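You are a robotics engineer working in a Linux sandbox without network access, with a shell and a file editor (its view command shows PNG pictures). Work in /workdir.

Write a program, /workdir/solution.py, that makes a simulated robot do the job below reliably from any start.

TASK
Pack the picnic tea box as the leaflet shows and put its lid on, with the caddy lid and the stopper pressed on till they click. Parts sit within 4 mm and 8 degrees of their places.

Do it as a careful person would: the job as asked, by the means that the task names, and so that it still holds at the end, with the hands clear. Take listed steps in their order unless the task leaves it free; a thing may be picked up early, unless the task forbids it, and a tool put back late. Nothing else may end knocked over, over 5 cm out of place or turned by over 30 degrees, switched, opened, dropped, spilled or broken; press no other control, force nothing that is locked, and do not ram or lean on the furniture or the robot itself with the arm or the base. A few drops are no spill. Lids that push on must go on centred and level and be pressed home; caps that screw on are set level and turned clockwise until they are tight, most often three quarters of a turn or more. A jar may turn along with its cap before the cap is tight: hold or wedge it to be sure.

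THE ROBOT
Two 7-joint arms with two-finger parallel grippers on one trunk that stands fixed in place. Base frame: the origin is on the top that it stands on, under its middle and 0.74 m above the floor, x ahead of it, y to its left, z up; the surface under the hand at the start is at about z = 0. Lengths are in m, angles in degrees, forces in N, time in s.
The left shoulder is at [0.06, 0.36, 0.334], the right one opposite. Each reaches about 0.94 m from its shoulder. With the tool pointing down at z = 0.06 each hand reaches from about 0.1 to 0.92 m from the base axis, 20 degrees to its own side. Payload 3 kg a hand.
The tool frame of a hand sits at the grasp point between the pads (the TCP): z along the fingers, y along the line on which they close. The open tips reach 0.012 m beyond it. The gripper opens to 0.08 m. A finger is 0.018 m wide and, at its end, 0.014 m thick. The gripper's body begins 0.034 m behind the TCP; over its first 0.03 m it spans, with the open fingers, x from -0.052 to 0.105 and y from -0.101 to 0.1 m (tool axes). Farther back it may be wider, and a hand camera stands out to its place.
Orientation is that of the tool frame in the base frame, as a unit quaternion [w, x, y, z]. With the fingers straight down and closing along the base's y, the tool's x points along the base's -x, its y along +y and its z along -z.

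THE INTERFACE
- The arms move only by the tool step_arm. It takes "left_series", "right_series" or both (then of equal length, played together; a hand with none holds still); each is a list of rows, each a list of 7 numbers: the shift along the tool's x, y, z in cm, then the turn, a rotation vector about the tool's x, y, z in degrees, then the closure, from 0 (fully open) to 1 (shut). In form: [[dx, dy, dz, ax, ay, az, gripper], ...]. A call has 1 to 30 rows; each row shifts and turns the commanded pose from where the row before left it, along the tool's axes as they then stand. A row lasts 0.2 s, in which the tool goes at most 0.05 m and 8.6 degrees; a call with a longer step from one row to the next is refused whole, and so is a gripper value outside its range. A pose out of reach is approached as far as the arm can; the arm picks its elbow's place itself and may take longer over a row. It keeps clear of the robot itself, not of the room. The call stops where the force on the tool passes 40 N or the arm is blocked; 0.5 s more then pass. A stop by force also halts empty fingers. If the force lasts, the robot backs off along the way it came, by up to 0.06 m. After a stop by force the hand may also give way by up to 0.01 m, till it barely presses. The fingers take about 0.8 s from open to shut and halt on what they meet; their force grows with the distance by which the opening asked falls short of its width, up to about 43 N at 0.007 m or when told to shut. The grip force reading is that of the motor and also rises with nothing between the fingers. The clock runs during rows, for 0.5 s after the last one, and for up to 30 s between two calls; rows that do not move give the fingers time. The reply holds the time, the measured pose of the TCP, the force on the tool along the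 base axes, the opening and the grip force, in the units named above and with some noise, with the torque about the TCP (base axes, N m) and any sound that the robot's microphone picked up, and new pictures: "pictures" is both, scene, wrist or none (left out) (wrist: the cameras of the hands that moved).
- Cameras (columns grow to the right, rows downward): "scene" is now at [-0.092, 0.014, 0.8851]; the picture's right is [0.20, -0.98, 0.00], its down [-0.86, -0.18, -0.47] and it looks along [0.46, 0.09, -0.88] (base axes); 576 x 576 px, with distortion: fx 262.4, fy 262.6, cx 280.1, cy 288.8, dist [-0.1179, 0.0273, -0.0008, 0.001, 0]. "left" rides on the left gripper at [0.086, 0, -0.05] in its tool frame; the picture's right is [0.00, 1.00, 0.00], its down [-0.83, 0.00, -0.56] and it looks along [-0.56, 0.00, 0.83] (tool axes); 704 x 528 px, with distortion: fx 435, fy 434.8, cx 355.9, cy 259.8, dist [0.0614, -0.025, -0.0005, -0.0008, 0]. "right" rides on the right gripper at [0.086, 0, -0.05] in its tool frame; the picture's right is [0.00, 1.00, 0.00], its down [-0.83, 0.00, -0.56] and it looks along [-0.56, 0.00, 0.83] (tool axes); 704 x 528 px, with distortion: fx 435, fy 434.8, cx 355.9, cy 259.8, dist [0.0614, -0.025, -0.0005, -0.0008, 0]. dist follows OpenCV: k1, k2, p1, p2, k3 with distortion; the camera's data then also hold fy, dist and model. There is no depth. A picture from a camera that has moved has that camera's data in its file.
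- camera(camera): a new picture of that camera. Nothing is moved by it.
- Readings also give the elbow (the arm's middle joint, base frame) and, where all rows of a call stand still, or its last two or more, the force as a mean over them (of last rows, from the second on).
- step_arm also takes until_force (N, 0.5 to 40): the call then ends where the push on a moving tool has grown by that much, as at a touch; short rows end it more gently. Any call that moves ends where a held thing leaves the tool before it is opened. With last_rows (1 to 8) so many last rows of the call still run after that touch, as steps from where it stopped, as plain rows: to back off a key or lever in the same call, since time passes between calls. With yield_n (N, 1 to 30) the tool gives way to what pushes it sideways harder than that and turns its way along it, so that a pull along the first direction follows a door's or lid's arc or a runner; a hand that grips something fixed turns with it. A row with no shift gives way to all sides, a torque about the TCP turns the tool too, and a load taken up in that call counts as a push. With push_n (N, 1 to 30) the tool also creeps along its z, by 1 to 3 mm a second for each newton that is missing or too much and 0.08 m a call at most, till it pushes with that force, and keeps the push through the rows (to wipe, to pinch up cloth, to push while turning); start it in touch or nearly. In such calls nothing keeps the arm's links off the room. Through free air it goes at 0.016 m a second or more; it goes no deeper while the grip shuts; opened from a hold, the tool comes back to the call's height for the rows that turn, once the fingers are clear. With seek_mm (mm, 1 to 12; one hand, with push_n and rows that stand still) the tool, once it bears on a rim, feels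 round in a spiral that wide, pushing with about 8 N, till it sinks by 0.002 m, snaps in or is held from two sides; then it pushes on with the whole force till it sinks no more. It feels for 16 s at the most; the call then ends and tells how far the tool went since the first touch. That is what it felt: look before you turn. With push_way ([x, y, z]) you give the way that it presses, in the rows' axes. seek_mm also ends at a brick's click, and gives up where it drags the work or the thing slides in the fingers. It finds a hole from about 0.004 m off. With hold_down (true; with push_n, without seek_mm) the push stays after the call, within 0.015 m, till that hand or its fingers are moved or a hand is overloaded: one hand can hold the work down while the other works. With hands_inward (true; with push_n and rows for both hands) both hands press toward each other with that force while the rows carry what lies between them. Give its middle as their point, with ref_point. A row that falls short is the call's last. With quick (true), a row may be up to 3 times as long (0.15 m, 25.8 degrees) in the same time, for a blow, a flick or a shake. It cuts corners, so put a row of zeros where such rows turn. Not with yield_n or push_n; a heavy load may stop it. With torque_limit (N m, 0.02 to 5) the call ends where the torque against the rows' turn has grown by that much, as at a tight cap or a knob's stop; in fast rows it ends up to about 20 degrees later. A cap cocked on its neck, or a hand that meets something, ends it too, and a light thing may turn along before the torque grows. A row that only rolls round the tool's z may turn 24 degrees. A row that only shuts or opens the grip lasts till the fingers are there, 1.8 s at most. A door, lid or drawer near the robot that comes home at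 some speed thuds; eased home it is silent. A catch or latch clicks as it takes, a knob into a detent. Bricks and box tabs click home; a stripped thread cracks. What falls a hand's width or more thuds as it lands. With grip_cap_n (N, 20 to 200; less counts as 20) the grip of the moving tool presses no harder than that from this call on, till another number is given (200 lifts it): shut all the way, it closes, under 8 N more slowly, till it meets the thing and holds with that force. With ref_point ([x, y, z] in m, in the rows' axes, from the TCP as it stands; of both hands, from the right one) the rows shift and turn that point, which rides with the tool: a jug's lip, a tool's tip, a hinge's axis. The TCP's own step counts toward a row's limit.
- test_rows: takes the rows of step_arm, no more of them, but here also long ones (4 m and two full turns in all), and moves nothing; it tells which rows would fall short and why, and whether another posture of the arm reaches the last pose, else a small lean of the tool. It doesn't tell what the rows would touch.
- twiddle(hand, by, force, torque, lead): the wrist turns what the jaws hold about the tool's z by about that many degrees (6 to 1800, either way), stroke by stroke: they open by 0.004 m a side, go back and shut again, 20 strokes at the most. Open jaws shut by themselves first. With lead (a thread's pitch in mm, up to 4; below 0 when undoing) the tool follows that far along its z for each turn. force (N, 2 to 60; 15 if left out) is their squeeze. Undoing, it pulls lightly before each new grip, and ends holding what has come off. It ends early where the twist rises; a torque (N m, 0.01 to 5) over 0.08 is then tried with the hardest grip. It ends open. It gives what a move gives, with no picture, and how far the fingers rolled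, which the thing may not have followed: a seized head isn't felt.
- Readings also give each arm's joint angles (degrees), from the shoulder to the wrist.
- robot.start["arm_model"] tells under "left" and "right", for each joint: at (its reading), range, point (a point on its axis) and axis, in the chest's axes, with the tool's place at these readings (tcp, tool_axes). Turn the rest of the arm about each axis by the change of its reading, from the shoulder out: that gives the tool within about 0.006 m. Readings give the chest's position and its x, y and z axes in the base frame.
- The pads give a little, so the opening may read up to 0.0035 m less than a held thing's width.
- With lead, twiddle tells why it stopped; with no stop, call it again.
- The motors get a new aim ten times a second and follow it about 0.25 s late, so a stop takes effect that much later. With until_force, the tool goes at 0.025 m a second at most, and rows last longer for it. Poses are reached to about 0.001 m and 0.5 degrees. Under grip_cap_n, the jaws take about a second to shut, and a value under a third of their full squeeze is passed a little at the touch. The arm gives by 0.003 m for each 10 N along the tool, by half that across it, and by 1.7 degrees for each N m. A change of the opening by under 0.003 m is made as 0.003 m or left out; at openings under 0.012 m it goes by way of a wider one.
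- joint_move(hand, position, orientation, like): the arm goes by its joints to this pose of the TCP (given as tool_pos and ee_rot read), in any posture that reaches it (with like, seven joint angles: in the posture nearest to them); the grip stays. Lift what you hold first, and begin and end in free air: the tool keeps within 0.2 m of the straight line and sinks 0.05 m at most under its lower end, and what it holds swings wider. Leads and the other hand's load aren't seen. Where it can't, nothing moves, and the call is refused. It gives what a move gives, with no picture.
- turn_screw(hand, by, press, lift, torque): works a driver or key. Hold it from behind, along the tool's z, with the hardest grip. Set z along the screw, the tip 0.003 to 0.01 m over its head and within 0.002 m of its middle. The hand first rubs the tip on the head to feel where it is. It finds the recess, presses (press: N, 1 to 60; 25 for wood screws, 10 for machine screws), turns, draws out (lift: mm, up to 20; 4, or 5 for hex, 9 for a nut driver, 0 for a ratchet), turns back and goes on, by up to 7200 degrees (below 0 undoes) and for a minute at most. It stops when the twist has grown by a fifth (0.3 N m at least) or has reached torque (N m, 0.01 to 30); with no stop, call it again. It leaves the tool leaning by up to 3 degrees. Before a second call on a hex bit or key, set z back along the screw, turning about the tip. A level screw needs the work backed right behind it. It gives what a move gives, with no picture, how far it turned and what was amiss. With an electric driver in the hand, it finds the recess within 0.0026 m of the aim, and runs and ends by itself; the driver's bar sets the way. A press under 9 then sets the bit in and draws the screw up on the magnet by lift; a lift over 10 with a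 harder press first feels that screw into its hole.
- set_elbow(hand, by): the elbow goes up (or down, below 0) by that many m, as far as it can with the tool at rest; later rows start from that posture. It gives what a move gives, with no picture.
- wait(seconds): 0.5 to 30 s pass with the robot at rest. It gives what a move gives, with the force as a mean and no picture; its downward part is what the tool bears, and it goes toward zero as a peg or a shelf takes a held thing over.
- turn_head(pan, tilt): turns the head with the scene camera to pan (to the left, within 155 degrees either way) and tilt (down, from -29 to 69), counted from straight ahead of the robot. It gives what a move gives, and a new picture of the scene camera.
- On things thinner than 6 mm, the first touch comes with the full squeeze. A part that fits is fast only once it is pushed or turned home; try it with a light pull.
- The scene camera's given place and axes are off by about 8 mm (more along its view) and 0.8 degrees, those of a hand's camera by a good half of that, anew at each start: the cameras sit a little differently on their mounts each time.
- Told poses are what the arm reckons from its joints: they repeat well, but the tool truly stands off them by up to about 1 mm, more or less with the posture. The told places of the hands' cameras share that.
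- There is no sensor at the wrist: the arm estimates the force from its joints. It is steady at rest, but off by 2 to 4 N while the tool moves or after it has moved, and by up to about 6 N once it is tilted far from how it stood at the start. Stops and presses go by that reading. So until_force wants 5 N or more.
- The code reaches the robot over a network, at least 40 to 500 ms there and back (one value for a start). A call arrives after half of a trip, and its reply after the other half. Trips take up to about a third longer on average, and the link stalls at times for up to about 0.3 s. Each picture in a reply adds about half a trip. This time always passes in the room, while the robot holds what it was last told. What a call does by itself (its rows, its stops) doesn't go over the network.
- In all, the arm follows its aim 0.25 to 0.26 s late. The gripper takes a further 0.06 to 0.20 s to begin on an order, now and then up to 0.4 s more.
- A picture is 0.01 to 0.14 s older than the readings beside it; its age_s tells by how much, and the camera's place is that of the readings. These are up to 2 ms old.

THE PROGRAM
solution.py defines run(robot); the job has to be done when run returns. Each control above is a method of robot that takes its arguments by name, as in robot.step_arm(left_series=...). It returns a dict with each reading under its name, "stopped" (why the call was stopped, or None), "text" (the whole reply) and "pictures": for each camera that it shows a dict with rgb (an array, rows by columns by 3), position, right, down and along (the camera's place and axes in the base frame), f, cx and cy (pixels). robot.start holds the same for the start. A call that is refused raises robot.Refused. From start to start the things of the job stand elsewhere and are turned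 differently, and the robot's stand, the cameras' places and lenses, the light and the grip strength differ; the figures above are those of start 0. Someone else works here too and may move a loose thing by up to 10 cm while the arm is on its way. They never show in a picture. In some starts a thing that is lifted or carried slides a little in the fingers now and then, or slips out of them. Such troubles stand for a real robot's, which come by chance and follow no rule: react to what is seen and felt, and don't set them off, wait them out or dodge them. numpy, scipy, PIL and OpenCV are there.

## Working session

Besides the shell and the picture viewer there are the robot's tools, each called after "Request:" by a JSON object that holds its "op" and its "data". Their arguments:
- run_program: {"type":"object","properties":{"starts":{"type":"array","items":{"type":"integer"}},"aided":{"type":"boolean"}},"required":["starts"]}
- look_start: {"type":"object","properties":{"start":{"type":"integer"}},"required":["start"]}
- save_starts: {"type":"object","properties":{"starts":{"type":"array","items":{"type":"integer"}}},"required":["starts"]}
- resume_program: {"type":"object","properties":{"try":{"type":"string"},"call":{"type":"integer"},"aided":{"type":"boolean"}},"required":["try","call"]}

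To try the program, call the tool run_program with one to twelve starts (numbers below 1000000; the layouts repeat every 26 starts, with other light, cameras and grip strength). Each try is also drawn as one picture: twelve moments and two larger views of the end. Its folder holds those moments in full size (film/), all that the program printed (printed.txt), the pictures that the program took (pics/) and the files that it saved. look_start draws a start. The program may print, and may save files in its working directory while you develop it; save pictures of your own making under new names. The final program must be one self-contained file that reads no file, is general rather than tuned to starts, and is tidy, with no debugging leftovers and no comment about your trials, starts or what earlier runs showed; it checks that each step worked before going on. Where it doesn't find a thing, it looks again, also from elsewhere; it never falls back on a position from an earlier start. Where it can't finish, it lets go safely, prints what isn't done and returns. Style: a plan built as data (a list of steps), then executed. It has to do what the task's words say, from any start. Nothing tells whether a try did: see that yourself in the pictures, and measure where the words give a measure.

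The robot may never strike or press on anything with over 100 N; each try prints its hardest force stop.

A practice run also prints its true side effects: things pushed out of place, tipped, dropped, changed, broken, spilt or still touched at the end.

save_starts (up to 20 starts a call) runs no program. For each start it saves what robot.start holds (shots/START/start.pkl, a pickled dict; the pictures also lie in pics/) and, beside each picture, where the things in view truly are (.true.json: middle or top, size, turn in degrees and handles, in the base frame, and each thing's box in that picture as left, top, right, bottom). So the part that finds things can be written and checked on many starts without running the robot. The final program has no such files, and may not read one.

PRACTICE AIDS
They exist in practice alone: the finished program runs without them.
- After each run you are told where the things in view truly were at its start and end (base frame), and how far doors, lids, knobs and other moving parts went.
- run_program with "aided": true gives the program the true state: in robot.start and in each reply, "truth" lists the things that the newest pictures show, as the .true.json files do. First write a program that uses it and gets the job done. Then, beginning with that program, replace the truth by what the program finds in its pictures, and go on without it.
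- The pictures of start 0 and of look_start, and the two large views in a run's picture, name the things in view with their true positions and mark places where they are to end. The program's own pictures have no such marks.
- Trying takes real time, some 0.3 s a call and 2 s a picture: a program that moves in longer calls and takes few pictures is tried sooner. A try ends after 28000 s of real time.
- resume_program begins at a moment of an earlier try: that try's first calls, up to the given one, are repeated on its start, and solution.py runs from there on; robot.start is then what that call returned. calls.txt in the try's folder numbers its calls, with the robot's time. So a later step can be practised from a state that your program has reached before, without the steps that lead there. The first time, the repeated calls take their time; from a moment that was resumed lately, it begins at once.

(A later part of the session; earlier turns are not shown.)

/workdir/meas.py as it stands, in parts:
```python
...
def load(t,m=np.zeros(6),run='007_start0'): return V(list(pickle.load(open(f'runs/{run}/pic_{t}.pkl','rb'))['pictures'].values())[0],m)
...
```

```bash
cd /workdir && cat lib0.py ex5.py t_kin.py mont.py meas.py meas4.py lay.py; ls shots/0 shots/0/pics; cat shots/0/pics/000_scene.true.json | head -80
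```

```text
import numpy as np, cv2, json
from scipy.spatial.transform import Rotation as Rot

def quat_R(q): return Rot.from_quat([q[1],q[2],q[3],q[0]]).as_matrix()
def R_quat(R):
    x,y,z,w=Rot.from_matrix(R).as_quat(); return [float(w),float(x),float(y),float(z)]
DOWN=np.diag([-1.,1.,-1.])
def Rz(d): return Rot.from_euler('z',d,degrees=True).as_matrix()
def Ry(d): return Rot.from_euler('y',d,degrees=True).as_matrix()
def Rx(d): return Rot.from_euler('x',d,degrees=True).as_matrix()
def down(yaw=0,pitch=0): return Rz(yaw)@Ry(-pitch)@DOWN

class Arm:
    def __init__(s,robot,hand):
        s.r=robot; s.h=hand; s.g=0.0
        s.sync(robot.start)
        s.g=max(0,1-robot.start[hand+'_grip_width']/0.08)
    def sync(s,rep):
        s.p=np.array(rep[s.h+'_tool_pos']); s.R=quat_R(rep[s.h+'_ee_rot']); s.rep=rep
    def rows(s,p,R,g,step=0.04,turn=8):
        p=np.array(p,float)
        rv=Rot.from_matrix(s.R.T@R).as_rotvec()
        n=max(1,int(np.ceil(max(np.linalg.norm(p-s.p)/step,np.degrees(np.linalg.norm(rv))/turn))))
        out=[];Rk=s.R
        for k in range(n):
            d=Rk.T@(p-s.p)/n
            out.append([*(d*100),*np.degrees(rv/n),g]); Rk=Rk@Rot.from_rotvec(rv/n).as_matrix()
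        return [[float(v) for v in r] for r in out]
    def go(s,p,R=None,g=None,step=0.04,**kw):
        R=s.R if R is None else R
        if g is not None: s.g=g
        rows=s.rows(p,R,s.g,step)
        while rows:
            rep=s.r.step_arm(**{s.h+'_series':rows[:30]},**kw); rows=rows[30:]
        s.sync(rep)

        return rep
    def cam_at(s,c,R):
        return np.array(c)-R@np.array([0.086,0,-0.05])
import time,pickle
def run(robot):
    np.set_printoptions(precision=4,suppress=True,linewidth=200)
    log=open('log.txt','w')
    def P(*a): print(*a,file=log,flush=True)
    L=Arm(robot,'left'); A=Arm(robot,'right')
    K={'left':Kin('left'),'right':Kin('right')}
    def jm(arm,q):
        k=K[arm.h]; p,R=k.fk(q)
        try: rep=robot.joint_move(hand=arm.h,position=[float(v) for v in p],orientation=R_quat(R),like=[float(v) for v in k.reading(q)])
        except robot.Refused as e:
            P('REFUSED',np.round(k.reading(q)),p,e); return False
        arm.sync(rep); P('jm',np.round(k.reading(q),1),rep[arm.h+'_joint angles'],arm.p-p,rep['time'],rep['stopped']); return True
    def best(arm,p,R):
        k=K[arm.h]; Q=k.ik(np.array(p),R,3000)
        m=3*np.minimum(np.minimum(Q-k.lo,k.hi-Q).min(1),0.15)-0.3*abs(Q[:,2])-0.3*abs(Q[:,4])
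        return Q[m.argmax()]
    def pic(arm,tag):
        robot.wait(seconds=0.5)
        rep=robot.camera(camera=arm.h); pickle.dump({k:v for k,v in rep.items() if k!='truth'},open(f'pic_{tag}.pkl','wb'))
        P('pic',tag,rep.get(arm.h+'_tool_pos'),list(rep.keys()) if tag=='r0' else '')
    def look(arm,c,d,yaw,pitch,tag):
        R=down(yaw,pitch); al=R@np.array([-0.5626,0,0.8267]); p=arm.cam_at(np.array(c)-d*al,R)
        try: q=best(arm,p,R); qh=best(arm,[p[0],p[1],max(p[2],0.2)],R)
        except ValueError: P('no ik',tag); return
        if not jm(arm,qh): return
        if p[2]<0.2: arm.go(p,R)
        pic(arm,tag)
        if p[2]<0.2: arm.go([p[0],p[1],0.2],R)
    park=[-60,-10,0,120,0,70,-60]
    jm(L,K['left'].q(park))
    for yaw in (100,10,-80,-150):
        q=best(A,[0.32,0.133,0.22],down(yaw)); jm(A,q)
        if yaw==100:
            for i in range(4): r=robot.wait(seconds=0.5); P('settle',np.array(r['right_tool_pos'])-[0.32,0.133,0.22],r['right_ee_rot'])
        pic(A,f'r{yaw}')
    look(A,[0.32,0.133,0.03],0.27,16,-34,'rbox')
    A.go([0.40,0.0,0.25],down(0),step=0.05)
    for i in range(4): r=robot.wait(seconds=0.5); P('settle',np.array(r['right_tool_pos'])-[0.40,0,0.25],r['right_ee_rot'],r['right_ft_force'])
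    A.sync(r)
    look(A,[0.306,-0.082,0.029],0.17,170,32,'bowl_side')
    look(A,[0.306,-0.082,0.029],0.17,0,-30,'bowl_top')
    look(A,[0.427,-0.174,0.029],0.14,0,32,'tube_side')
    look(A,[0.546,-0.277,0.009],0.12,0,25,'red_side')
    look(A,[0.497,-0.035,0.008],0.16,0,0,'case')
    jm(A,K['right'].q([-10,-10,0,120,0,70,-10]))
    jm(A,K['right'].q([-140,10,0,100,0,70,-80]))
    for yaw in (100,10,-80):
        q=best(L,[0.36,0.133,0.24],down(yaw)); jm(L,q); pic(L,f'l{yaw}')
    look(L,[0.198,-0.02,0.037],0.15,-80,25,'whisk_side')
    look(L,[0.179,-0.15,0.022],0.14,-100,25,'caddy_side')
    look(L,[0.166,-0.241,0.028],0.14,-130,22,'flask_side')
    look(L,[0.238,-0.358,0.009],0.11,-70,5,'stopper')
    look(L,[0.345,-0.31,0.015],0.12,-70,15,'block')
    jm(L,K['left'].q([20,-10,0,120,0,70,20]))
    look(L,[0.558,0.387,0.019],0.24,8,-25,'tray_top')
    look(L,[0.558,0.387,0.019],0.2,-82,30,'tray_side')
    look(L,[0.248,0.423,0.017],0.2,170,20,'lid_side')
    look(L,[0.248,0.423,0.017],0.25,0,-30,'lid_top')
    # path of a joint move
    jm(L,best(L,[0.42,0.55,0.2],down(0)))
    qa=best(L,[0.40,0.55,0.03],down(0)); qb=best(L,[0.66,0.58,0.03],down(0))
    P('pred',K['left'].fk(np.linspace(qa,qb,7))[0])
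    jm(L,qa); jm(L,qb); P(L.rep['text'])
    print('x\n'*1)
import pickle,time
exec(open('src/a_head.py').read()+open('src/b_arm.py').read())
np.set_printoptions(precision=3,suppress=True,linewidth=200)
st=pickle.load(open('shots/0/start.pkl','rb'))
from kin0 import Kin
for h in ('left','right'):
    c=Chain(st['arm_model'][h],st['chest position']); k=Kin(h)
    q=c.joints(np.array(st['arm_model'][h]['at'])); print(c.tool(q)[:3,3],c.side)
    rng=np.random.default_rng(0); N=600
    r=rng.uniform(.15,.85,N); a=rng.uniform(-1.5,1.5,N)
    T=shift(.06+r*np.cos(a),c.shoulder[1]+r*np.sin(a),rng.uniform(.01,.2,N))@turn('z',rng.uniform(0,360,N))@turn('y',rng.choice([0,0,15,30,45,-15,-30,-45,60],N))@FINGERS_DOWN
    t=time.time(); ok=np.zeros(N,bool)
    for e in (0,35,-35,70,-70):
        J,f=c.reach(T,np.full(N,np.radians(e))); f&=c.slack(J)>5; ok|=f; print(e,f.mean(),ok.mean())
    print(time.time()-t)
    an=[]
    for i in range(N):
        Q=k.ik(T[i,:3,3],T[i,:3,:3],500); Q=Q[(abs(Q[:,2])<1.23)&(abs(Q[:,4])<1.6)]
        an.append(len(Q)>0 and c.slack(Q).max()>5)
    an=np.array(an); print('analytic',an.mean(),(an&~ok).sum(),(ok&~an).sum())
import sys,cv2,numpy as np
# usage: mont.py out cols scale files...
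out,cols,sc=sys.argv[1],int(sys.argv[2]),float(sys.argv[3])
ims=[]
for f in sys.argv[4:]:
    im=cv2.imread(f)
    if 'scene' not in f and im.shape[:2]==(528,704): im=im[::-1,::-1].copy()
    im=cv2.resize(im,None,fx=sc,fy=sc,interpolation=cv2.INTER_AREA if sc<1 else cv2.INTER_CUBIC)
    cv2.putText(im,f.split('/')[-1][:-4],(5,18),0,0.55,(0,255,255),1,cv2.LINE_AA)
    ims.append(im)
H=max(i.shape[0] for i in ims);W=max(i.shape[1] for i in ims)
ims=[cv2.copyMakeBorder(i,0,H-i.shape[0],0,W-i.shape[1],0) for i in ims]
while len(ims)%cols: ims.append(ims[0]*0)
cv2.imwrite(out,np.vstack([np.hstack(ims[i:i+cols]) for i in range(0,len(ims),cols)]))
import numpy as np,cv2,pickle
from scipy.spatial.transform import Rotation as Rot
from scipy.optimize import least_squares
from scipy.ndimage import map_coordinates,gaussian_filter1d
np.set_printoptions(precision=4,suppress=True,linewidth=200)
class V:
    def __init__(s,p,m=np.zeros(6)):
        s.p=p; s.rgb=p['rgb']; R=np.stack([p['right'],p['down'],p['along']],1); u,_,vt=np.linalg.svd(R); s.R0=u@vt; s.C0=np.array(p['position']); s.set(m)
        s.K=np.array([[p['f'],0,p['cx']],[0,p['fy'],p['cy']],[0,0,1]]); s.d=np.array(p['dist'])
    def set(s,m): s.C=s.C0+s.R0@m[:3]; s.R=s.R0@Rot.from_rotvec(m[3:]).as_matrix()
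    def proj(s,X):
        Y=(np.asarray(X,float)-s.C)@s.R
        return cv2.projectPoints(Y.reshape(-1,3),np.zeros(3),np.zeros(3),s.K,s.d)[0].reshape(Y.shape[:-1]+(2,))
    def rect(s,o,ex,ey,xr,yr,res):
        a,b=np.meshgrid(np.arange(*xr,res),np.arange(*yr,res)[::-1]); uv=s.proj(np.array(o)+a[...,None]*ex+b[...,None]*ey).astype(np.float32)
        return cv2.remap(s.rgb,uv[...,0],uv[...,1],cv2.INTER_CUBIC)
def load(t,m=np.zeros(6),run='007_start0'): return V(list(pickle.load(open(f'runs/{run}/pic_{t}.pkl','rb'))['pictures'].values())[0],m)
def Rz(a): return Rot.from_euler('z',a).as_matrix()
def rim(b,hx=0.1025,hy=0.07,z=0.092):
    P,T,O=[],[],[]
    for sg in (1,-1):
        for t in np.linspace(-.92,.92,40): P.append([t*hx,sg*hy,z]);T.append([1,0,0]);O.append([0,sg,0])
        for t in np.linspace(-.85,.85,28): P.append([sg*hx,t*hy,z]);T.append([0,1,0]);O.append([sg,0,0])
    R=Rz(b[2]); return np.array(P)@R.T+[b[0],b[1],0],np.array(T)@R.T,np.array(O)@R.T
if __name__=='__main__':
  out={}
  for hand,tags in (('r',['r100','r10','r-80','r-150','rbox']),('l',['l100','l10','l-80'])):
    vs=[load(t) for t in tags]; x=np.r_[0.32,0.133,np.radians(106),np.zeros(6)]
    for rng in (30,15,6,3):
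        obs=[]
        for v in vs:
            v.set(x[3:9]); P,T,O=rim(x[:3]); uv=v.proj(P); t=v.proj(P+1e-3*T)-uv; n=np.stack([t[:,1],-t[:,0]],1); n/=np.linalg.norm(n,axis=1)[:,None]
            n*=np.sign(((v.proj(P+1e-3*O)-uv)*n).sum(1))[:,None]
            ok=(((v.C-P)*O).sum(1)<0.002)&(uv>8).all(1)&(uv<[696,520]).all(1)&~((uv[:,1]>405)&(abs(uv[:,0]-352)>150))
            s=np.arange(-rng,rng+.1,.25); q=uv[:,None]+s[:,None]*n[:,None]
            g=-gaussian_filter1d(map_coordinates(v.rgb[...,1].astype(float),[q[...,1],q[...,0]],order=3,mode='nearest'),4,order=1,axis=1)*4
            k=g.argmax(1); ok&=g.max(1)>10
            obs.append((np.where(ok)[0],uv+s[k][:,None]*n,n))
        def f(x):
            r=[]
            for v,(i,e,n) in zip(vs,obs):
                v.set(x[3:9]); P,_,_=rim(x[:3]); r.append(((v.proj(P[i])-e[i])*n[i]).sum(1))
            return np.concatenate(r+[[(x[2]-np.radians(106))*3000]])
        x=least_squares(f,x,loss='cauchy',f_scale=max(.5,rng/8),x_scale=1e-3).x
    r=f(x); print(hand,x[:2],np.degrees(x[2]),x[3:6]*1000,np.degrees(x[6:]),np.median(abs(r)),len(r)); out[hand]=x
    k=0
    for i,e,n in obs:
        print([round(float(np.median(r[k:k+len(i)][(i>=a)&(i<b)])),2) if ((i>=a)&(i<b)).any() else None for a,b in ((0,40),(40,68),(68,108),(108,136))]); k+=len(i)
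  pickle.dump(out,open('d7/cal.pkl','wb'))
from meas2 import *
import json
def lp(f,m):
    p=json.load(open(f+'.json')); p['rgb']=cv2.imread(f+'.png')[...,::-1].copy(); return V(p,m)
if __name__=='__main__':
    P='runs/005_start0/pics/'
    X,Y,Z=np.eye(3)
    v=lp(P+'013_left',ML); xr,yr=(-.04,.04),(-.02,.045)
    a=grid(v.rect([0.3999,-0.0006+0.009,0.3501],-X,Z,xr,yr,0.000125),xr,yr,0.000125)
    v=lp(P+'004_left',ML); xr,yr=(-.06,.11),(-.02,.11)
    b=grid(v.rect([0.4002,-0.0804,0.3205],-X,Z,xr,yr,0.00025),xr,yr,0.00025)
    row1=np.hstack([a[:520],b[:520]])
    v=load('block',ML); xr,yr=(.30,.38),(-.345,-.28); 
    c=grid(v.rect([0,0,0.02],X,Y,xr,yr,0.000125),xr,yr,0.000125)
    v=lp('runs/004_start0/pics/037_right',MR)
    d=grid(v.rect([0,0,0.02],X,Y,xr,yr,0.000125),xr,yr,0.000125)
    row2=np.hstack([c[:520],d[:520]])
    ims=[]
    for v in (lp(P+'027_right',MR),lp(P+'034_right',MR),load('flask_side',ML)):
        ax=np.array([np.cos(np.radians(-152+90)),np.sin(np.radians(-152+90)),0]); xr,yr=(-.026,.026),(-.02,.02)
        ims.append(grid(v.rect([0.238,-0.358,0.0085],ax,np.cross(Z,ax),xr,yr,0.00012),xr,yr,0.00012))
    row3=np.hstack(ims)
    W=max(r.shape[1] for r in (row1,row2,row3))
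    cv2.imwrite('tmp/a.png',np.vstack([cv2.copyMakeBorder(r,0,0,0,W-r.shape[1],0) for r in (row1,row2,row3)]))
import json,numpy as np,glob,pickle
names=['picnic tea box','picnic tea bowl','red tea caddy','red caddy lid','brown whisk tube','picnic whisk','blue sweet flask','straw stopper','inner tea tray','tea scoop case','tea box lid','tea box leaflet']
print('   '+''.join(f'{n.split()[-1]+n[0]:>12}' for n in names))
for i in range(26):
    T={}
    for f in glob.glob(f'shots/{i}/pics/*.true.json'):
        for t in json.load(open(f))['things']: T[t['name']]=t
    s=f'{i:2d} '
    for n in names:
        if n not in T: s+=' '*12; continue
        c=np.array(T[n]['centre'][:2])
        rl=np.linalg.norm(c-[0.06,0.36]); rr=np.linalg.norm(c-[0.06,-0.36])
        ok=(0.29<rl<0.8)+2*(0.29<rr<0.8)
        s+=f'  {rl*100:3.0f}/{rr*100:3.0f} {"!LRB"[ok]} ' if 'leaf' not in n else f' {c} {T[n]["yaw"]}'
    st=pickle.load(open(f'shots/{i}/start.pkl','rb'))
    print(s, [ (T[n]['tilt']) for n in T if T[n]['tilt']], set(T)-set(names), T['picnic tea box']['foot_top_z'])
for i in range(26):
    st=pickle.load(open(f'shots/{i}/start.pkl','rb'))
    print(i,st['left_tool_pos'],st['left_joint angles'],st['right_tool_pos'],st['right_joint angles'],st['head pan, tilt'],st['pictures']['right']['f'],st['pictures']['left']['f'])
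shots/0:
pics
start.pkl

shots/0/pics:
000_left.json
000_left.png
000_left.true.json
000_right.json
000_right.png
000_right.true.json
000_scene.json
000_scene.png
000_scene.true.json
{"time_s": 0.0, "things": [{"name": "picnic tea box", "centre": [0.32, 0.133, 0.046], "size": [0.205, 0.14, 0.092], "yaw": 106.0, "tilt": 0, "foot_top_z": [0.0, 0.092], "box": [239, 266, 301, 315]}, {"name": "picnic tea bowl", "centre": [0.306, -0.082, 0.029], "size": [0.102, 0.099, 0.058], "yaw": 32.0, "tilt": 0, "foot_top_z": [0.0, 0.058], "box": [314, 291, 343, 320]}, {"name": "red tea caddy", "centre": [0.179, -0.15, 0.022], "size": [0.046, 0.046, 0.043], "yaw": 147.0, "tilt": 0, "foot_top_z": [0.0, 0.043], "box": [335, 337, 350, 353]}, {"name": "brown whisk tube", "centre": [0.427, -0.174, 0.029], "size": [0.041, 0.041, 0.058], "yaw": 147.0, "tilt": 0, "foot_top_z": [0.0, 0.058], "box": [348, 274, 363, 290]}, {"name": "picnic whisk", "centre": [0.198, -0.02, 0.037], "size": [0.031, 0.031, 0.074], "yaw": 169.0, "tilt": 0, "foot_top_z": [0.0, 0.074], "box": [301, 325, 310, 338]}, {"name": "blue sweet flask", "centre": [0.166, -0.241, 0.028], "size": [0.042, 0.042, 0.056], "yaw": -4.0, "tilt": 0, "foot_top_z": [0.0, 0.056], "box": [361, 346, 376, 360]}, {"name": "inner tea tray", "centre": [0.558, 0.387, 0.019], "size": [0.205, 0.14, 0.038], "yaw": 8.0, "tilt": 0, "foot_top_z": [0.0, 0.038], "box": [201, 213, 244, 257]}, {"name": "tea scoop case", "centre": [0.497, -0.035, 0.008], "size": [0.16, 0.015, 0.015], "yaw": 80.0, "tilt": 0, "foot_top_z": [0.0, 0.015], "box": [301, 256, 340, 272]}, {"name": "tea box lid", "centre": [0.248, 0.423, 0.017], "size": [0.205, 0.14, 0.034], "yaw": 60.0, "tilt": 0, "foot_top_z": [0.0, 0.034], "box": [166, 271, 223, 322]}, {"name": "red caddy lid", "centre":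 [0.546, -0.277, 0.009], "size": [0.047, 0.047, 0.019], "yaw": -68.0, "tilt": 0, "foot_top_z": [0.0, 0.019], "box": [374, 258, 386, 270]}, {"name": "straw stopper", "centre": [0.238, -0.358, 0.009], "size": [0.017, 0.017, 0.029], "yaw": -152.0, "tilt": 90, "foot_top_z": [0.0, 0.017], "box": [397, 336, 405, 343]}, {"name": "tea box leaflet", "centre": [0.65, 0.059, 0.133], "size": [0.42, 0.193, 0.265], "yaw": -90.0, "tilt": 0, "foot_top_z": [0.0, 0.265], "box": [250, 166, 364, 258]}]}
```

```bash
cd /workdir && python lay.py; ls runs/006_start0 runs/006_start0/pics | head -40; cat runs/006_start0/calls.txt | head -20; python -c "
import pickle
st=pickle.load(open('shots/0/start.pkl','rb'))
for k,v in st.items():
    if k=='pictures':
        for c,p in v.items(): print(c,{a:b for a,b in p.items() if a!='rgb'})
    else: print(k,v)
"
```

```text
           boxp       bowlp      caddyr        lidr       tubeb      whiskp      flaskb    stoppers       trayi       caset        lidt    leaflett
 0    35/ 56 B    51/ 37 B    52/ 24 L    80/ 49 R    65/ 41 B    40/ 37 B    61/ 16 L    74/ 18 L    50/ 90 L    59/ 54 B    20/ 81 !  [0.65  0.059] -90.0 [90] set() [0.0, 0.092]
 1    52/ 43 B    56/ 22 L   100/ 34 R    84/ 30 R    76/ 28 L    58/ 54 B    69/ 30 B    75/ 48 B    39/ 66 B    92/ 46 R    20/ 54 R  [ 0.678 -0.177] -92.0 [90] set() [0.0, 0.092]
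 2    39/ 54 B    22/ 50 R    70/ 44 B    73/ 28 L    26/ 54 R    67/ 52 B    45/ 34 B    51/ 62 B    55/100 L    58/ 41 B    20/ 77 R  [0.638 0.122] -91.0 [90] set() [0.0, 0.092]
 3    46/ 33 B    72/ 37 B   100/ 46 R                66/ 19 L    60/ 54 B    57/ 24 L    67/ 49 B    51/ 71 B    82/ 21 !    20/ 58 R  [ 0.659 -0.161] -89.0 [90] set() [0.0, 0.092]
 4    47/ 60 B    45/ 34 B    32/ 52 B    61/ 29 B    50/ 22 L    75/ 21 L    63/ 18 L    49/ 40 B    50/ 94 L    65/ 43 B    20/ 75 R  [0.689 0.05 ] -90.0 [90] set() [0.0, 0.092]
 5    59/ 33 B    72/ 21 L    84/ 42 R   102/ 35 R    72/ 47 B                81/ 34 R   108/ 45 R    53/ 59 B    95/ 44 R    31/ 47 B  [ 0.669 -0.301] -90.0 [90] set() [0.0, 0.092]
 6    44/ 59 B    52/ 36 B    80/ 28 L    47/ 29 L    67/ 39 B    63/ 30 B    40/ 44 B    77/ 40 B    39/ 84 L    61/ 51 B    18/ 70 R  [0.689 0.05 ] -90.0 [90] set() [0.0, 0.092]
 7    67/ 35 B    82/ 24 !   100/ 51 R                59/ 18 L    90/ 44 R    91/ 38 R                39/ 60 B   108/ 38 R    35/ 41 B  [ 0.669 -0.236] -92.0 [] set() [0.0, 0.092]
 8    27/ 61 R    51/ 42 B    68/ 18 L    64/ 48 B    54/ 58 B    38/ 43 B    52/ 30 B    74/ 29 L    46/ 97 L    38/ 74 B    22/ 85 !  [0.654 0.125] -91.0 [90] set() [0.0, 0.092]
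 9    53/ 43 B    64/ 25 L    69/ 43 B    76/ 25 L    65/ 54 B    86/ 25 !    89/ 38 R    97/ 39 R    48/ 73 B    87/ 48 R    22/ 55 R  [ 0.689 -0.15 ] -90.0 [90] set() [0.0, 0.092]
10    60/ 43 B    70/ 29 B    84/ 43 R    70/ 14 L    56/ 28 L    83/ 27 !    56/ 21 L    98/ 46 R    52/ 77 B   105/ 44 R    30/ 49 B  [ 0.641 -0.194] -90.0 [90] set() [0.0, 0.092]
11    57/ 38 B    54/ 24 L    77/ 31 B    95/ 48 R    56/ 58 B               103/ 40 R    93/ 29 !    48/ 74 B    73/ 21 L    24/ 55 R  [ 0.689 -0.15 ] -90.0 [90] set() [0.0, 0.092]
12    44/ 62 B    47/ 32 B    63/ 42 B    72/ 33 B    61/ 60 B    63/ 33 B    73/ 24 L    87/ 37 R    35/ 78 B    50/ 49 B    24/ 51 R  [ 0.689 -0.05 ] -90.0 [90] set() [0.0, 0.092]
13    65/ 41 B    56/ 17 L    88/ 39 R   112/ 48 R    62/ 21 L    71/ 23 L                86/ 46 R    43/ 67 B    92/ 40 R    32/ 44 B  [ 0.662 -0.243] -89.0 [90] set() [0.0, 0.092]
14    62/ 33 B    83/ 32 R    88/ 48 R    66/ 15 L   102/ 32 R    97/ 41 R    86/ 15 !    90/ 24 !    51/ 67 B   106/ 56 R    34/ 47 B  [ 0.689 -0.25 ] -90.0 [90] set() [0.0, 0.092]
15    56/ 37 B    45/ 29 L    83/ 43 R    83/ 35 R    79/ 22 L    71/ 23 L    71/ 48 B    78/ 45 B    48/ 70 B    98/ 50 R    21/ 64 R  [ 0.661 -0.155] -90.0 [90] set() [0.0, 0.092]
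16    24/ 53 R    53/ 36 B    57/ 22 L    44/ 31 B    84/ 51 R    63/ 17 L    65/ 33 B    73/ 42 B    45/ 63 B    61/ 45 B    30/ 88 L  [0.689 0.05 ] -90.0 [90] set() [0.0, 0.092]
17    40/ 65 B    53/ 37 B    56/ 17 L    49/ 29 B    58/ 45 B    78/ 27 L    38/ 40 B    45/ 48 B    25/ 84 !    81/ 51 R    22/ 58 R  [0.649 0.082] -91.0 [90] set() [0.0, 0.092]
18    35/ 51 B    48/ 37 B    67/ 36 B    29/ 43 B    50/ 22 L    73/ 17 L    75/ 44 B    79/ 33 B    52/ 87 L    61/ 47 B    24/ 75 R  [0.663 0.023] -95.0 [90] set() [0.0, 0.092]
19    58/ 43 B    80/ 20 L    72/ 41 B    50/ 25 L    69/ 30 B   104/ 44 R               100/ 46 R    47/ 78 B    91/ 43 R    27/ 59 R  [ 0.689 -0.15 ] -90.0 [90] set() [0.0, 0.092]
20    47/ 49 B    62/ 17 L    81/ 42 R                69/ 32 B    44/ 31 B    79/ 26 L    94/ 36 R    44/ 78 B    68/ 40 B    21/ 55 R  [ 0.639 -0.1  ] -90.0 [90] set() [0.0, 0.092]
21    62/ 33 B    81/ 19 !               107/ 44 R    60/ 16 L    69/ 48 B    94/ 28 !    98/ 43 R    55/ 70 B   104/ 54 R    31/ 46 B  [ 0.65  -0.242] -90.0 [90] set() [0.0, 0.092]
22    34/ 63 B    45/ 32 B    21/ 55 R    66/ 13 L    50/ 52 B    69/ 58 B    48/ 74 B    64/ 23 L    49/103 L    74/ 32 B    23/ 85 !  [0.68  0.154] -91.0 [90] set() [0.0, 0.092]
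23    65/ 42 B    80/ 29 L    91/ 35 R                48/ 48 B   100/ 36 R                            42/ 67 B    87/ 40 R    37/ 39 B  [ 0.658 -0.357] -93.0 [] set() [0.0, 0.092]
24    38/ 61 B    27/ 49 R    74/ 21 L    44/ 33 B    65/ 48 B    64/ 26 L    58/ 18 L    57/ 41 B    50/ 94 L    79/ 45 B    24/ 84 !  [0.687 0.031] -90.0 [90] set() [0.0, 0.092]
25    53/ 55 B    52/ 21 L    39/ 38 B    86/ 26 !    31/ 56 B    41/ 42 B    73/ 19 L    74/ 33 B    48/ 86 L    58/ 37 B    17/ 68 R  [ 0.667 -0.066] -90.0 [90] set() [0.0, 0.092]
0 [0.5361, 0.4175, 0.2813] [-6.8, -8.0, -0.1, 135.8, 0.0, 52.2, -6.9] [0.5337, -0.1032, 0.2834] [59.9, 1.8, -31.5, 124.2, 1.2, 54.3, 27.6] [11.6, 61.9] 435.0 435.0
1 [0.5664, 0.0531, 0.2771] [27.2, 10.7, 4.2, 113.1, -0.8, 56.4, 31.7] [0.4758, -0.3167, 0.368] [1.0, -24.2, 4.4, 138.2, 2.0, 66.0, 4.3] [-12.2, 67.3] 435.0 435.0
2 [0.561, 0.37, 0.2748] [-0.6, -4.0, -0.5, 132.3, -0.1, 51.7, -1.1] [0.688, -0.1157, 0.3573] [21.1, 22.0, 0.2, 84.8, -0.1, 73.3, 21.3] [7.9, 62.1] 435.0 435.0
3 [0.6548, 0.1027, 0.2856] [19.7, 19.6, 4.2, 99.1, -1.6, 61.4, 24.4] [0.5568, -0.3385, 0.278] [3.7, -4.9, -1.2, 132.8, -0.1, 52.0, 2.6] [-12.2, 65.7] 435.0 435.0
4 [0.4967, 0.4697, 0.3213] [-14.2, -16.0, 0.0, 137.7, 0.0, 58.2, -14.2] [0.5605, -0.0904, 0.291] [23.9, 5.9, 4.6, 117.4, -0.7, 56.8, 28.7] [1.9, 64.4] 435.0 435.0
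5 [0.5528, -0.0894, 0.2835] [38.0, 23.1, 5.1, 94.2, -2.2, 62.8, 43.7] [0.4064, -0.4616, 0.3568] [-15.2, -34.7, -1.0, 148.1, -0.6, 66.6, -15.8] [-21.3, 62.7] 435.0 435.0
6 [0.5318, 0.1757, 0.2793] [15.3, -3.5, 6.0, 130.9, 0.4, 52.5, 21.0] [0.6007, -0.3078, 0.2647] [4.2, 3.6, 1.3, 124.5, -0.1, 51.8, 5.6] [4.9, 62.2] 435.0 435.0
7 [0.593, -0.119, 0.298] [40.0, 32.4, 2.7, 77.3, -1.6, 70.3, 42.7] [0.4611, -0.4889, 0.3063] [-18.2, -20.2, 0.4, 144.1, 0.1, 56.0, -18.0] [-24.4, 63.3] 435.0 435.0
8 [0.5227, 0.4218, 0.3057] [-8.5, -12.0, 0.9, 136.2, 0.2, 55.8, -7.8] [0.4847, 0.0229, 0.2838] [36.4, 6.9, 5.9, 117.2, -0.9, 55.9, 42.7] [13.7, 62.4] 435.0 435.0
9 [0.4853, -0.008, 0.3288] [35.5, 2.7, 5.5, 115.7, -0.3, 61.6, 41.1] [0.4429, -0.4519, 0.3323] [-15.1, -27.2, 1.6, 146.1, 0.7, 60.8, -14.1] [-8.1, 65.7] 435.0 435.0
10 [0.5702, 0.0302, 0.3411] [27.9, 9.9, 5.3, 104.4, -1.0, 65.7, 33.6] [0.3526, -0.4293, 0.3297] [-14.7, -46.6, 1.3, 159.6, 1.0, 67.0, -14.2] [-14.0, 65.5] 435.0 435.0
11 [0.6002, -0.0411, 0.3061] [32.3, 23.2, 5.1, 90.6, -2.2, 66.2, 37.9] [0.3275, -0.4906, 0.365] [-23.4, -48.6, -2.3, 155.5, -1.8, 73.0, -24.3] [-14.4, 61.2] 435.0 435.0
12 [0.542, 0.2273, 0.2997] [10.7, -6.0, 4.6, 130.6, 0.6, 55.4, 14.9] [0.6135, -0.2422, 0.2669] [6.2, 7.1, 5.9, 119.6, -0.8, 53.3, 12.6] [0.8, 65.6] 435.0 435.0
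13 [0.5772, -0.0377, 0.2674] [33.2, 21.4, 5.0, 99.2, -2.1, 59.5, 38.9] [0.3766, -0.4569, 0.2929] [-21.6, -37.4, 4.6, 159.5, 3.3, 57.8, -19.7] [-18.0, 64.7] 435.0 435.0
14 [0.5836, -0.0799, 0.3322] [38.5, 24.5, 1.9, 84.7, -0.9, 70.8, 40.5] [0.0687, -0.7795, 0.37] [-86.0, -23.9, -2.5, 137.7, -1.1, 66.3, -87.9] [-21.4, 63.3] 435.0 435.0
15 [0.571, 0.0834, 0.331] [25.0, 5.8, 3.6, 111.4, -0.4, 62.8, 28.7] [0.4604, -0.3757, 0.3534] [-1.8, -26.8, -0.3, 142.5, -0.3, 64.3, -2.0] [1.5, 64.1] 435.0 435.0
16 [0.5719, 0.3598, 0.2683] [0.2, -1.6, -0.2, 130.5, 0.0, 51.2, 0.0] [0.594, -0.2383, 0.365] [8.1, -1.3, 4.7, 115.2, 0.2, 66.2, 12.7] [12.2, 60.7] 435.0 435.0
17 [0.5394, 0.4383, 0.3653] [-9.3, -12.0, 0.0, 127.1, 0.0, 64.9, -9.3] [0.6557, -0.1692, 0.329] [13.8, 13.6, 4.3, 101.2, -1.1, 65.2, 18.5] [6.5, 65.9] 435.0 435.0
18 [0.6253, 0.2823, 0.3511] [4.1, 3.1, 3.7, 111.8, -0.2, 65.1, 7.9] [0.5697, -0.2057, 0.3285] [10.8, -2.3, 6.0, 121.8, 0.2, 60.5, 16.7] [3.4, 63.7] 435.0 435.0
19 [0.5714, -0.0087, 0.2868] [31.8, 16.4, 4.4, 103.5, -1.4, 60.1, 36.7] [0.4728, -0.4819, 0.3475] [-16.9, -21.0, 0.4, 138.5, 0.2, 62.5, -16.5] [-11.5, 64.0] 435.0 435.0
20 [0.6038, 0.1114, 0.2814] [20.6, 11.3, 4.2, 111.6, -1.0, 57.1, 25.2] [0.5621, -0.3104, 0.3026] [2.8, -5.5, 2.8, 129.6, 0.3, 55.8, 5.4] [-9.6, 67.1] 435.0 435.0
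21 [0.4851, -0.007, 0.2941] [36.4, 4.5, 4.5, 118.7, -0.4, 56.8, 41.1] [0.4321, -0.4669, 0.2651] [-17.0, -23.0, 1.1, 153.2, 0.5, 49.7, -16.5] [-22.5, 64.1] 435.0 435.0
22 [0.4165, 0.5272, 0.2706] [-27.7, -22.3, 2.6, 151.7, 1.3, 50.6, -26.2] [0.6533, 0.0465, 0.2766] [33.2, 33.8, 1.6, 78.1, -1.0, 68.1, 35.0] [16.3, 63.9] 435.0 435.0
23 [0.625, -0.046, 0.2669] [40.7, 29.4, -6.2, 86.9, 3.4, 63.8, 33.8] [0.5732, -0.3598, 0.2665] [1.9, -1.3, -1.9, 130.5, 0.0, 50.8, 0.0] [-17.1, 65.5] 435.0 435.0
24 [0.4671, 0.3145, 0.3419] [5.0, -24.6, 1.2, 142.5, 0.6, 62.0, 6.0] [0.5533, -0.0845, 0.3382] [24.3, 2.8, 5.0, 114.2, -0.3, 63.1, 29.4] [8.2, 62.7] 435.0 435.0
25 [0.4691, 0.3296, 0.3356] [3.2, -24.1, 0.9, 143.0, 0.4, 61.2, 3.9] [0.5881, -0.1473, 0.3321] [17.1, 3.7, 4.9, 113.9, -0.4, 62.4, 22.2] [-3.0, 64.4] 435.0 435.0
runs/006_start0:
calls.txt
film
film.png
pics
printed.txt
solution.py
truth.json

runs/006_start0/pics:
000_left.json
000_left.png
000_right.json
000_right.png
000_scene.json
000_scene.png
001_left.json
001_left.png
001_right.json
001_right.png
002_left.json
002_left.png
002_right.json
002_right.png
005_left.json
005_left.png
009_scene.json
009_scene.png
1 2.2 s step_arm
2 5.6 s step_arm
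3 9.2 s step_arm
4 9.6 s camera
5 12.6 s step_arm
6 16.4 s step_arm
7 18.0 s turn_head
stopped None
text time: 0.0
left_tool_pos: [0.5361, 0.4175, 0.2813]
left_ee_rot: [0.0, 0.0, 1.0, 0.0]
left_ft_force: [0.0, 0.0, 0.0]
left_wrist_torque: [0.0, 0.0, 0.0]
left_grip_width: 0.0799
left_grasp_force: 0.0
left_joint angles: [-6.8, -8.0, -0.1, 135.8, 0.0, 52.2, -6.9]
left_elbow: [0.097, 0.365, 0.6579]
right_tool_pos: [0.5337, -0.1032, 0.2834]
right_ee_rot: [0.0, 0.0, 1.0, 0.0]
right_ft_force: [0.0, 0.0, 0.0]
right_wrist_torque: [0.0, 0.0, 0.0]
right_grip_width: 0.0799
right_grasp_force: 0.0
right_joint angles: [59.9, 1.8, -31.5, 124.2, 1.2, 54.3, 27.6]
right_elbow: [0.1369, -0.3121, 0.648]
chest position: [-0.0001, -0.0, 0.3339]
chest axes: [[1.0, -0.0004, 0.0], [0.0004, 1.0, 0.0], [0.0, 0.0, 1.0]]
head pan, tilt: [11.6, 61.9]
time 0.0
left_tool_pos [0.5361, 0.4175, 0.2813]
left_ee_rot [0.0, 0.0, 1.0, 0.0]
left_ft_force [0.0, 0.0, 0.0]
left_wrist_torque [0.0, 0.0, 0.0]
left_grip_width 0.0799
left_grasp_force 0.0
left_joint angles [-6.8, -8.0, -0.1, 135.8, 0.0, 52.2, -6.9]
left_elbow [0.097, 0.365, 0.6579]
right_tool_pos [0.5337, -0.1032, 0.2834]
right_ee_rot [0.0, 0.0, 1.0, 0.0]
right_ft_force [0.0, 0.0, 0.0]
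right_wrist_torque [0.0, 0.0, 0.0]
right_grip_width 0.0799
right_grasp_force 0.0
right_joint angles [59.9, 1.8, -31.5, 124.2, 1.2, 54.3, 27.6]
right_elbow [0.1369, -0.3121, 0.648]
chest position [-0.0001, -0.0, 0.3339]
chest axes [[1.0, -0.0004, 0.0], [0.0004, 1.0, 0.0], [0.0, 0.0, 1.0]]
head pan, tilt [11.6, 61.9]
scene {'position': array([-0.092 ,  0.014 ,  0.8851]), 'right': array([ 0.2009, -0.9796,  0.    ]), 'down': array([-0.8639, -0.1772, -0.4714]), 'along': array([ 0.4618,  0.0947, -0.8819]), 'f': 262.4, 'cx': 280.1, 'cy': 288.8, 'fy': 262.6, 'dist': array([-0.1179,  0.0273, -0.0008,  0.001 ,  0.    ]), 'model': 'radial', 'age_s': 0.043}
right {'position': array([ 0.4478, -0.1025,  0.3334]), 'right': array([-5.e-04,  1.e+00, -2.e-04]), 'down': array([8.267e-01, 6.000e-04, 5.626e-01]), 'along': array([ 5.626e-01,  1.000e-04, -8.267e-01]), 'f': 435.0, 'cx': 355.9, 'cy': 259.8, 'fy': 434.8, 'dist': array([ 0.0614, -0.025 , -0.0005, -0.0008,  0.    ]), 'model': 'radial', 'age_s': 0.028}
left {'position': array([0.4493, 0.4171, 0.3315]), 'right': array([-0.001,  1.   , -0.   ]), 'down': array([8.267e-01, 8.000e-04, 5.626e-01]), 'along': array([ 5.626e-01,  5.000e-04, -8.267e-01]), 'f': 435.0, 'cx': 355.9, 'cy': 259.8, 'fy': 434.8, 'dist': array([ 0.0614, -0.025 , -0.0005, -0.0008,  0.    ]), 'model': 'radial', 'age_s': 0.055}
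arm_model {'left': {'at': [-6.84, -8.02, -0.08, 135.82, 0.0, 52.22, -6.87], 'range': [[-164.0, 164.0], [-99.0, 99.0], [-164.0, 164.0], [6.0, 174.0], [-164.0, 164.0], [-33.0, 179.0], [-209.0, 119.0]], 'point': [[0.06, 0.36, 0.0], [0.06, 0.36, 0.0], [0.0162, 0.3547, 0.3129], [0.0973, 0.3646, 0.3245], [0.4487, 0.4072, 0.1543], [0.4487, 0.4072, 0.1543], [0.5361, 0.4178, 0.0473]], 'axis': [[0.0, 0.0, -1.0], [-0.1192, 0.9929, 0.0], [0.1386, 0.0166, -0.9902], [-0.1205, 0.9927, -0.0002], [-0.7845, -0.0951, 0.6129], [-0.1206, 0.9927, -0.0002], [0.0002, 0.0002, 1.0]], 'slides': [False, False, False, False, False, False, False], 'tcp': [0.536, 0.4178, -0.0527], 'tool_axes': [[-1.0, -0.001, 0.0002], [-0.001, 1.0, -0.0002], [-0.0002, -0.0002, -1.0]]}, 'right': {'at': [59.85, 1.81, -31.54, 124.16, 1.17, 54.32, 27.65], 'range': [[-164.0, 164.0], [-99.0, 99.0], [-164.0, 164.0], [6.0, 174.0], [-164.0, 164.0], [-33.0, 179.0], [-209.0, 119.0]], 'point': [[0.06, -0.36, 0.0], [0.06, -0.36, 0.0], [0.065, -0.3514, 0.3159], [0.1376, -0.3123, 0.3137], [0.4557, -0.1438, 0.1566], [0.4557, -0.1438, 0.1566], [0.5337, -0.1029, 0.0495]], 'axis': [[0.0, 0.0, 1.0], [-0.8648, 0.5022, 0.0], [0.0159, 0.0273, 0.9995], [-0.4744, 0.8802, -0.0165], [0.7194, 0.3768, -0.5835], [-0.464, 0.8859, 0.0], [-0.0003, -0.0001, -1.0]], 'slides': [False, False, False, False, False, False, False], 'tcp': [0.5336, -0.103, -0.0505], 'tool_axes': [[-1.0, 0.0001, 0.0003], [0.0001, 1.0, -0.0001], [-0.0003, -0.0001, -1.0]]}}
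```

View /workdir/start0/pics/000_scene.png

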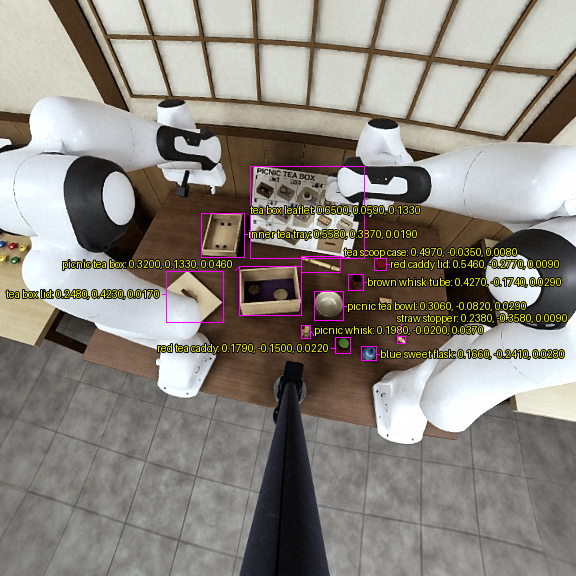

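```bash
cd /workdir && python mont.py tmp/a.png 2 1 runs/006_start0/pics/001_left.png runs/006_start0/pics/001_right.png runs/006_start0/pics/002_left.png runs/006_start0/pics/002_right.png; cat ex4.py; ls d7
```

```text
import time,pickle
def run(robot):
    np.set_printoptions(precision=4,suppress=True,linewidth=200)
    L=Arm(robot,'left'); A=Arm(robot,'right')
    T={t['name']:t for t in robot.start['truth']}
    def both(pl,Rl,pr,Rr,**kw):
        a=L.rows(pl,Rl,0,0.045); b=A.rows(pr,Rr,0,0.045); n=max(len(a),len(b))+1
        a+=[[0]*7]*(n-len(a)); b+=[[0]*7]*(n-len(b))
        rep=robot.step_arm(left_series=a,right_series=b,**kw); L.sync(rep); A.sync(rep)
        for t in rep.get('truth',[]): T[t['name']]=t
        print(L.p-pl,A.p-pr,rep['left_joint angles'],rep['right_joint angles'],rep['time'])
        return rep
    R=down(0,-34)
    if A.p[0]<0.3: A.go([0.4,-0.7,0.4],down(-30))
    both(L.cam_at([0.33,0.42,0.5],R),R,A.cam_at([0.33,-0.25,0.5],R),R,pictures='wrist')
    both(L.cam_at([0.33,0.08,0.5],R),R,A.cam_at([0.33,-0.58,0.5],R),R,pictures='wrist')
    c=np.array(T['tea box leaflet']['centre'])
    n=np.array([-0.81,0,0.585]); R2=down(0,20)
    both(L.cam_at(c+0.33*n,R2),R2,[0.25,-0.8,0.42],down(-60),pictures='none')
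    robot.camera(camera='left')
    both([0.5,0.4,0.42],down(0),[0.15,-0.82,0.42],down(-70),pictures='none')
    both([0.15,0.82,0.42],down(70),[0.15,-0.82,0.42],down(-70),pictures='none')
    rep=robot.turn_head(pan=-5,tilt=62)
    for t in rep.get('truth',[]): T[t['name']]=t
    json.dump(T,open('truth.json','w'))
block.png
bowl_side.png
bowl_top.png
caddy_side.png
cal.pkl
case.png
flask_side.png
l-80.png
l10.png
l100.png
lid_side.png
lid_top.png
r-150.png
r-80.png
r10.png
r100.png
rbox.png
red_side.png
tray_side.png
tray_top.png
tube_side.png
whisk_side.png
```

View /workdir/tmp/a.png

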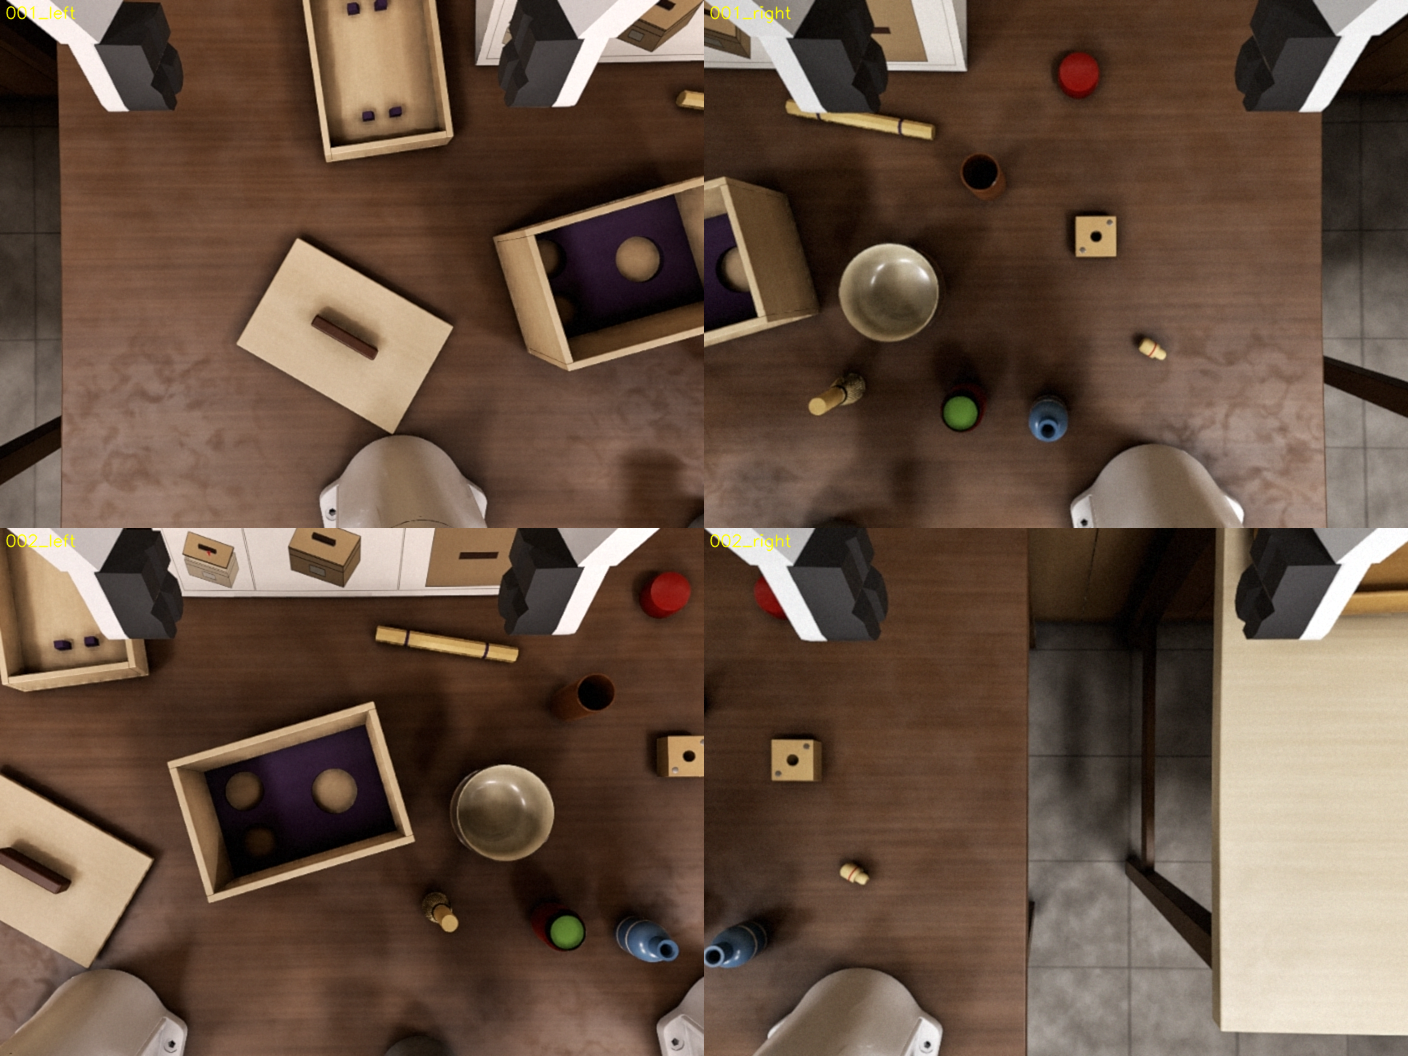

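View /workdir/runs/006_start0/pics/005_left.png

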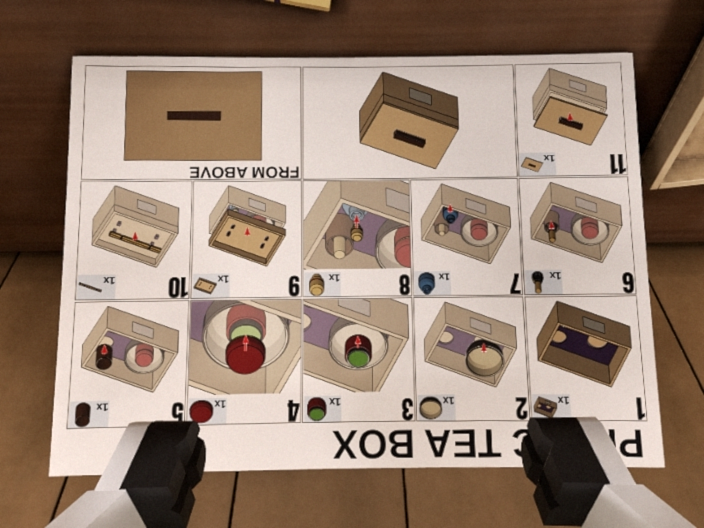

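```bash
cd /workdir && python mont.py tmp/a.png 3 0.7 d7/tray_top.png d7/tray_side.png d7/lid_side.png d7/lid_top.png d7/case.png d7/bowl_side.png d7/tube_side.png d7/whisk_side.png d7/flask_side.png d7/caddy_side.png d7/red_side.png d7/block.png; cat meas2.py | head -20
```

```text
from meas import *
cal=pickle.load(open('d7/cal.pkl','rb')); MR,ML=cal['r'][3:9],cal['l'][3:9]
def grid(im,xr,yr,res,step=0.005,gamma=0.7,lab=0.01):
    im=(255*(im/255.)**gamma).astype(np.uint8)[...,::-1].copy(); ov=im.copy()
    for x in np.arange(np.ceil(xr[0]/step),xr[1]/step)*step:
        c=int(round((x-xr[0])/res)); cv2.line(ov,(c,0),(c,im.shape[0]),(255,255,0),1)
        if abs(x/lab-round(x/lab))<1e-3: cv2.putText(im,f'{x*1000:.0f}',(c-8,12),0,0.38,(0,255,255),1);cv2.putText(ov,f'{x*1000:.0f}',(c-8,12),0,0.38,(0,255,255),1)
    for y in np.arange(np.ceil(yr[0]/step),yr[1]/step)*step:
        r=im.shape[0]-1-int(round((y-yr[0])/res)); cv2.line(ov,(0,r),(im.shape[1],r),(255,255,0),1)
        if abs(y/lab-round(y/lab))<1e-3: cv2.putText(im,f'{y*1000:.0f}',(0,r+4),0,0.38,(0,255,255),1);cv2.putText(ov,f'{y*1000:.0f}',(0,r+4),0,0.38,(0,255,255),1)
    return cv2.addWeighted(im,0.8,ov,0.2,0)
if __name__=='__main__':
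    v=load('rbox',MR); b=cal['r']; R=Rz(b[2]); ims=[]
    for z in (0.092,0.012):
        xr,yr=(-.11,.11),(-.075,.075)
        ims.append(grid(v.rect([b[0],b[1],z],R[:,0],R[:,1],xr,yr,0.00025),xr,yr,0.00025,gamma=0.5))
    v=load('r100',MR); ims.append(grid(v.rect([b[0],b[1],0.012],R[:,0],R[:,1],xr,yr,0.00025),xr,yr,0.00025,gamma=0.5))
    v=load('r10',MR); ims.append(grid(v.rect([b[0],b[1],0.012],R[:,0],R[:,1],xr,yr,0.00025),xr,yr,0.00025,gamma=0.5))
    cv2.imwrite('tmp/a.png',np.vstack([np.hstack(ims[:2]),np.hstack(ims[2:])]))
```

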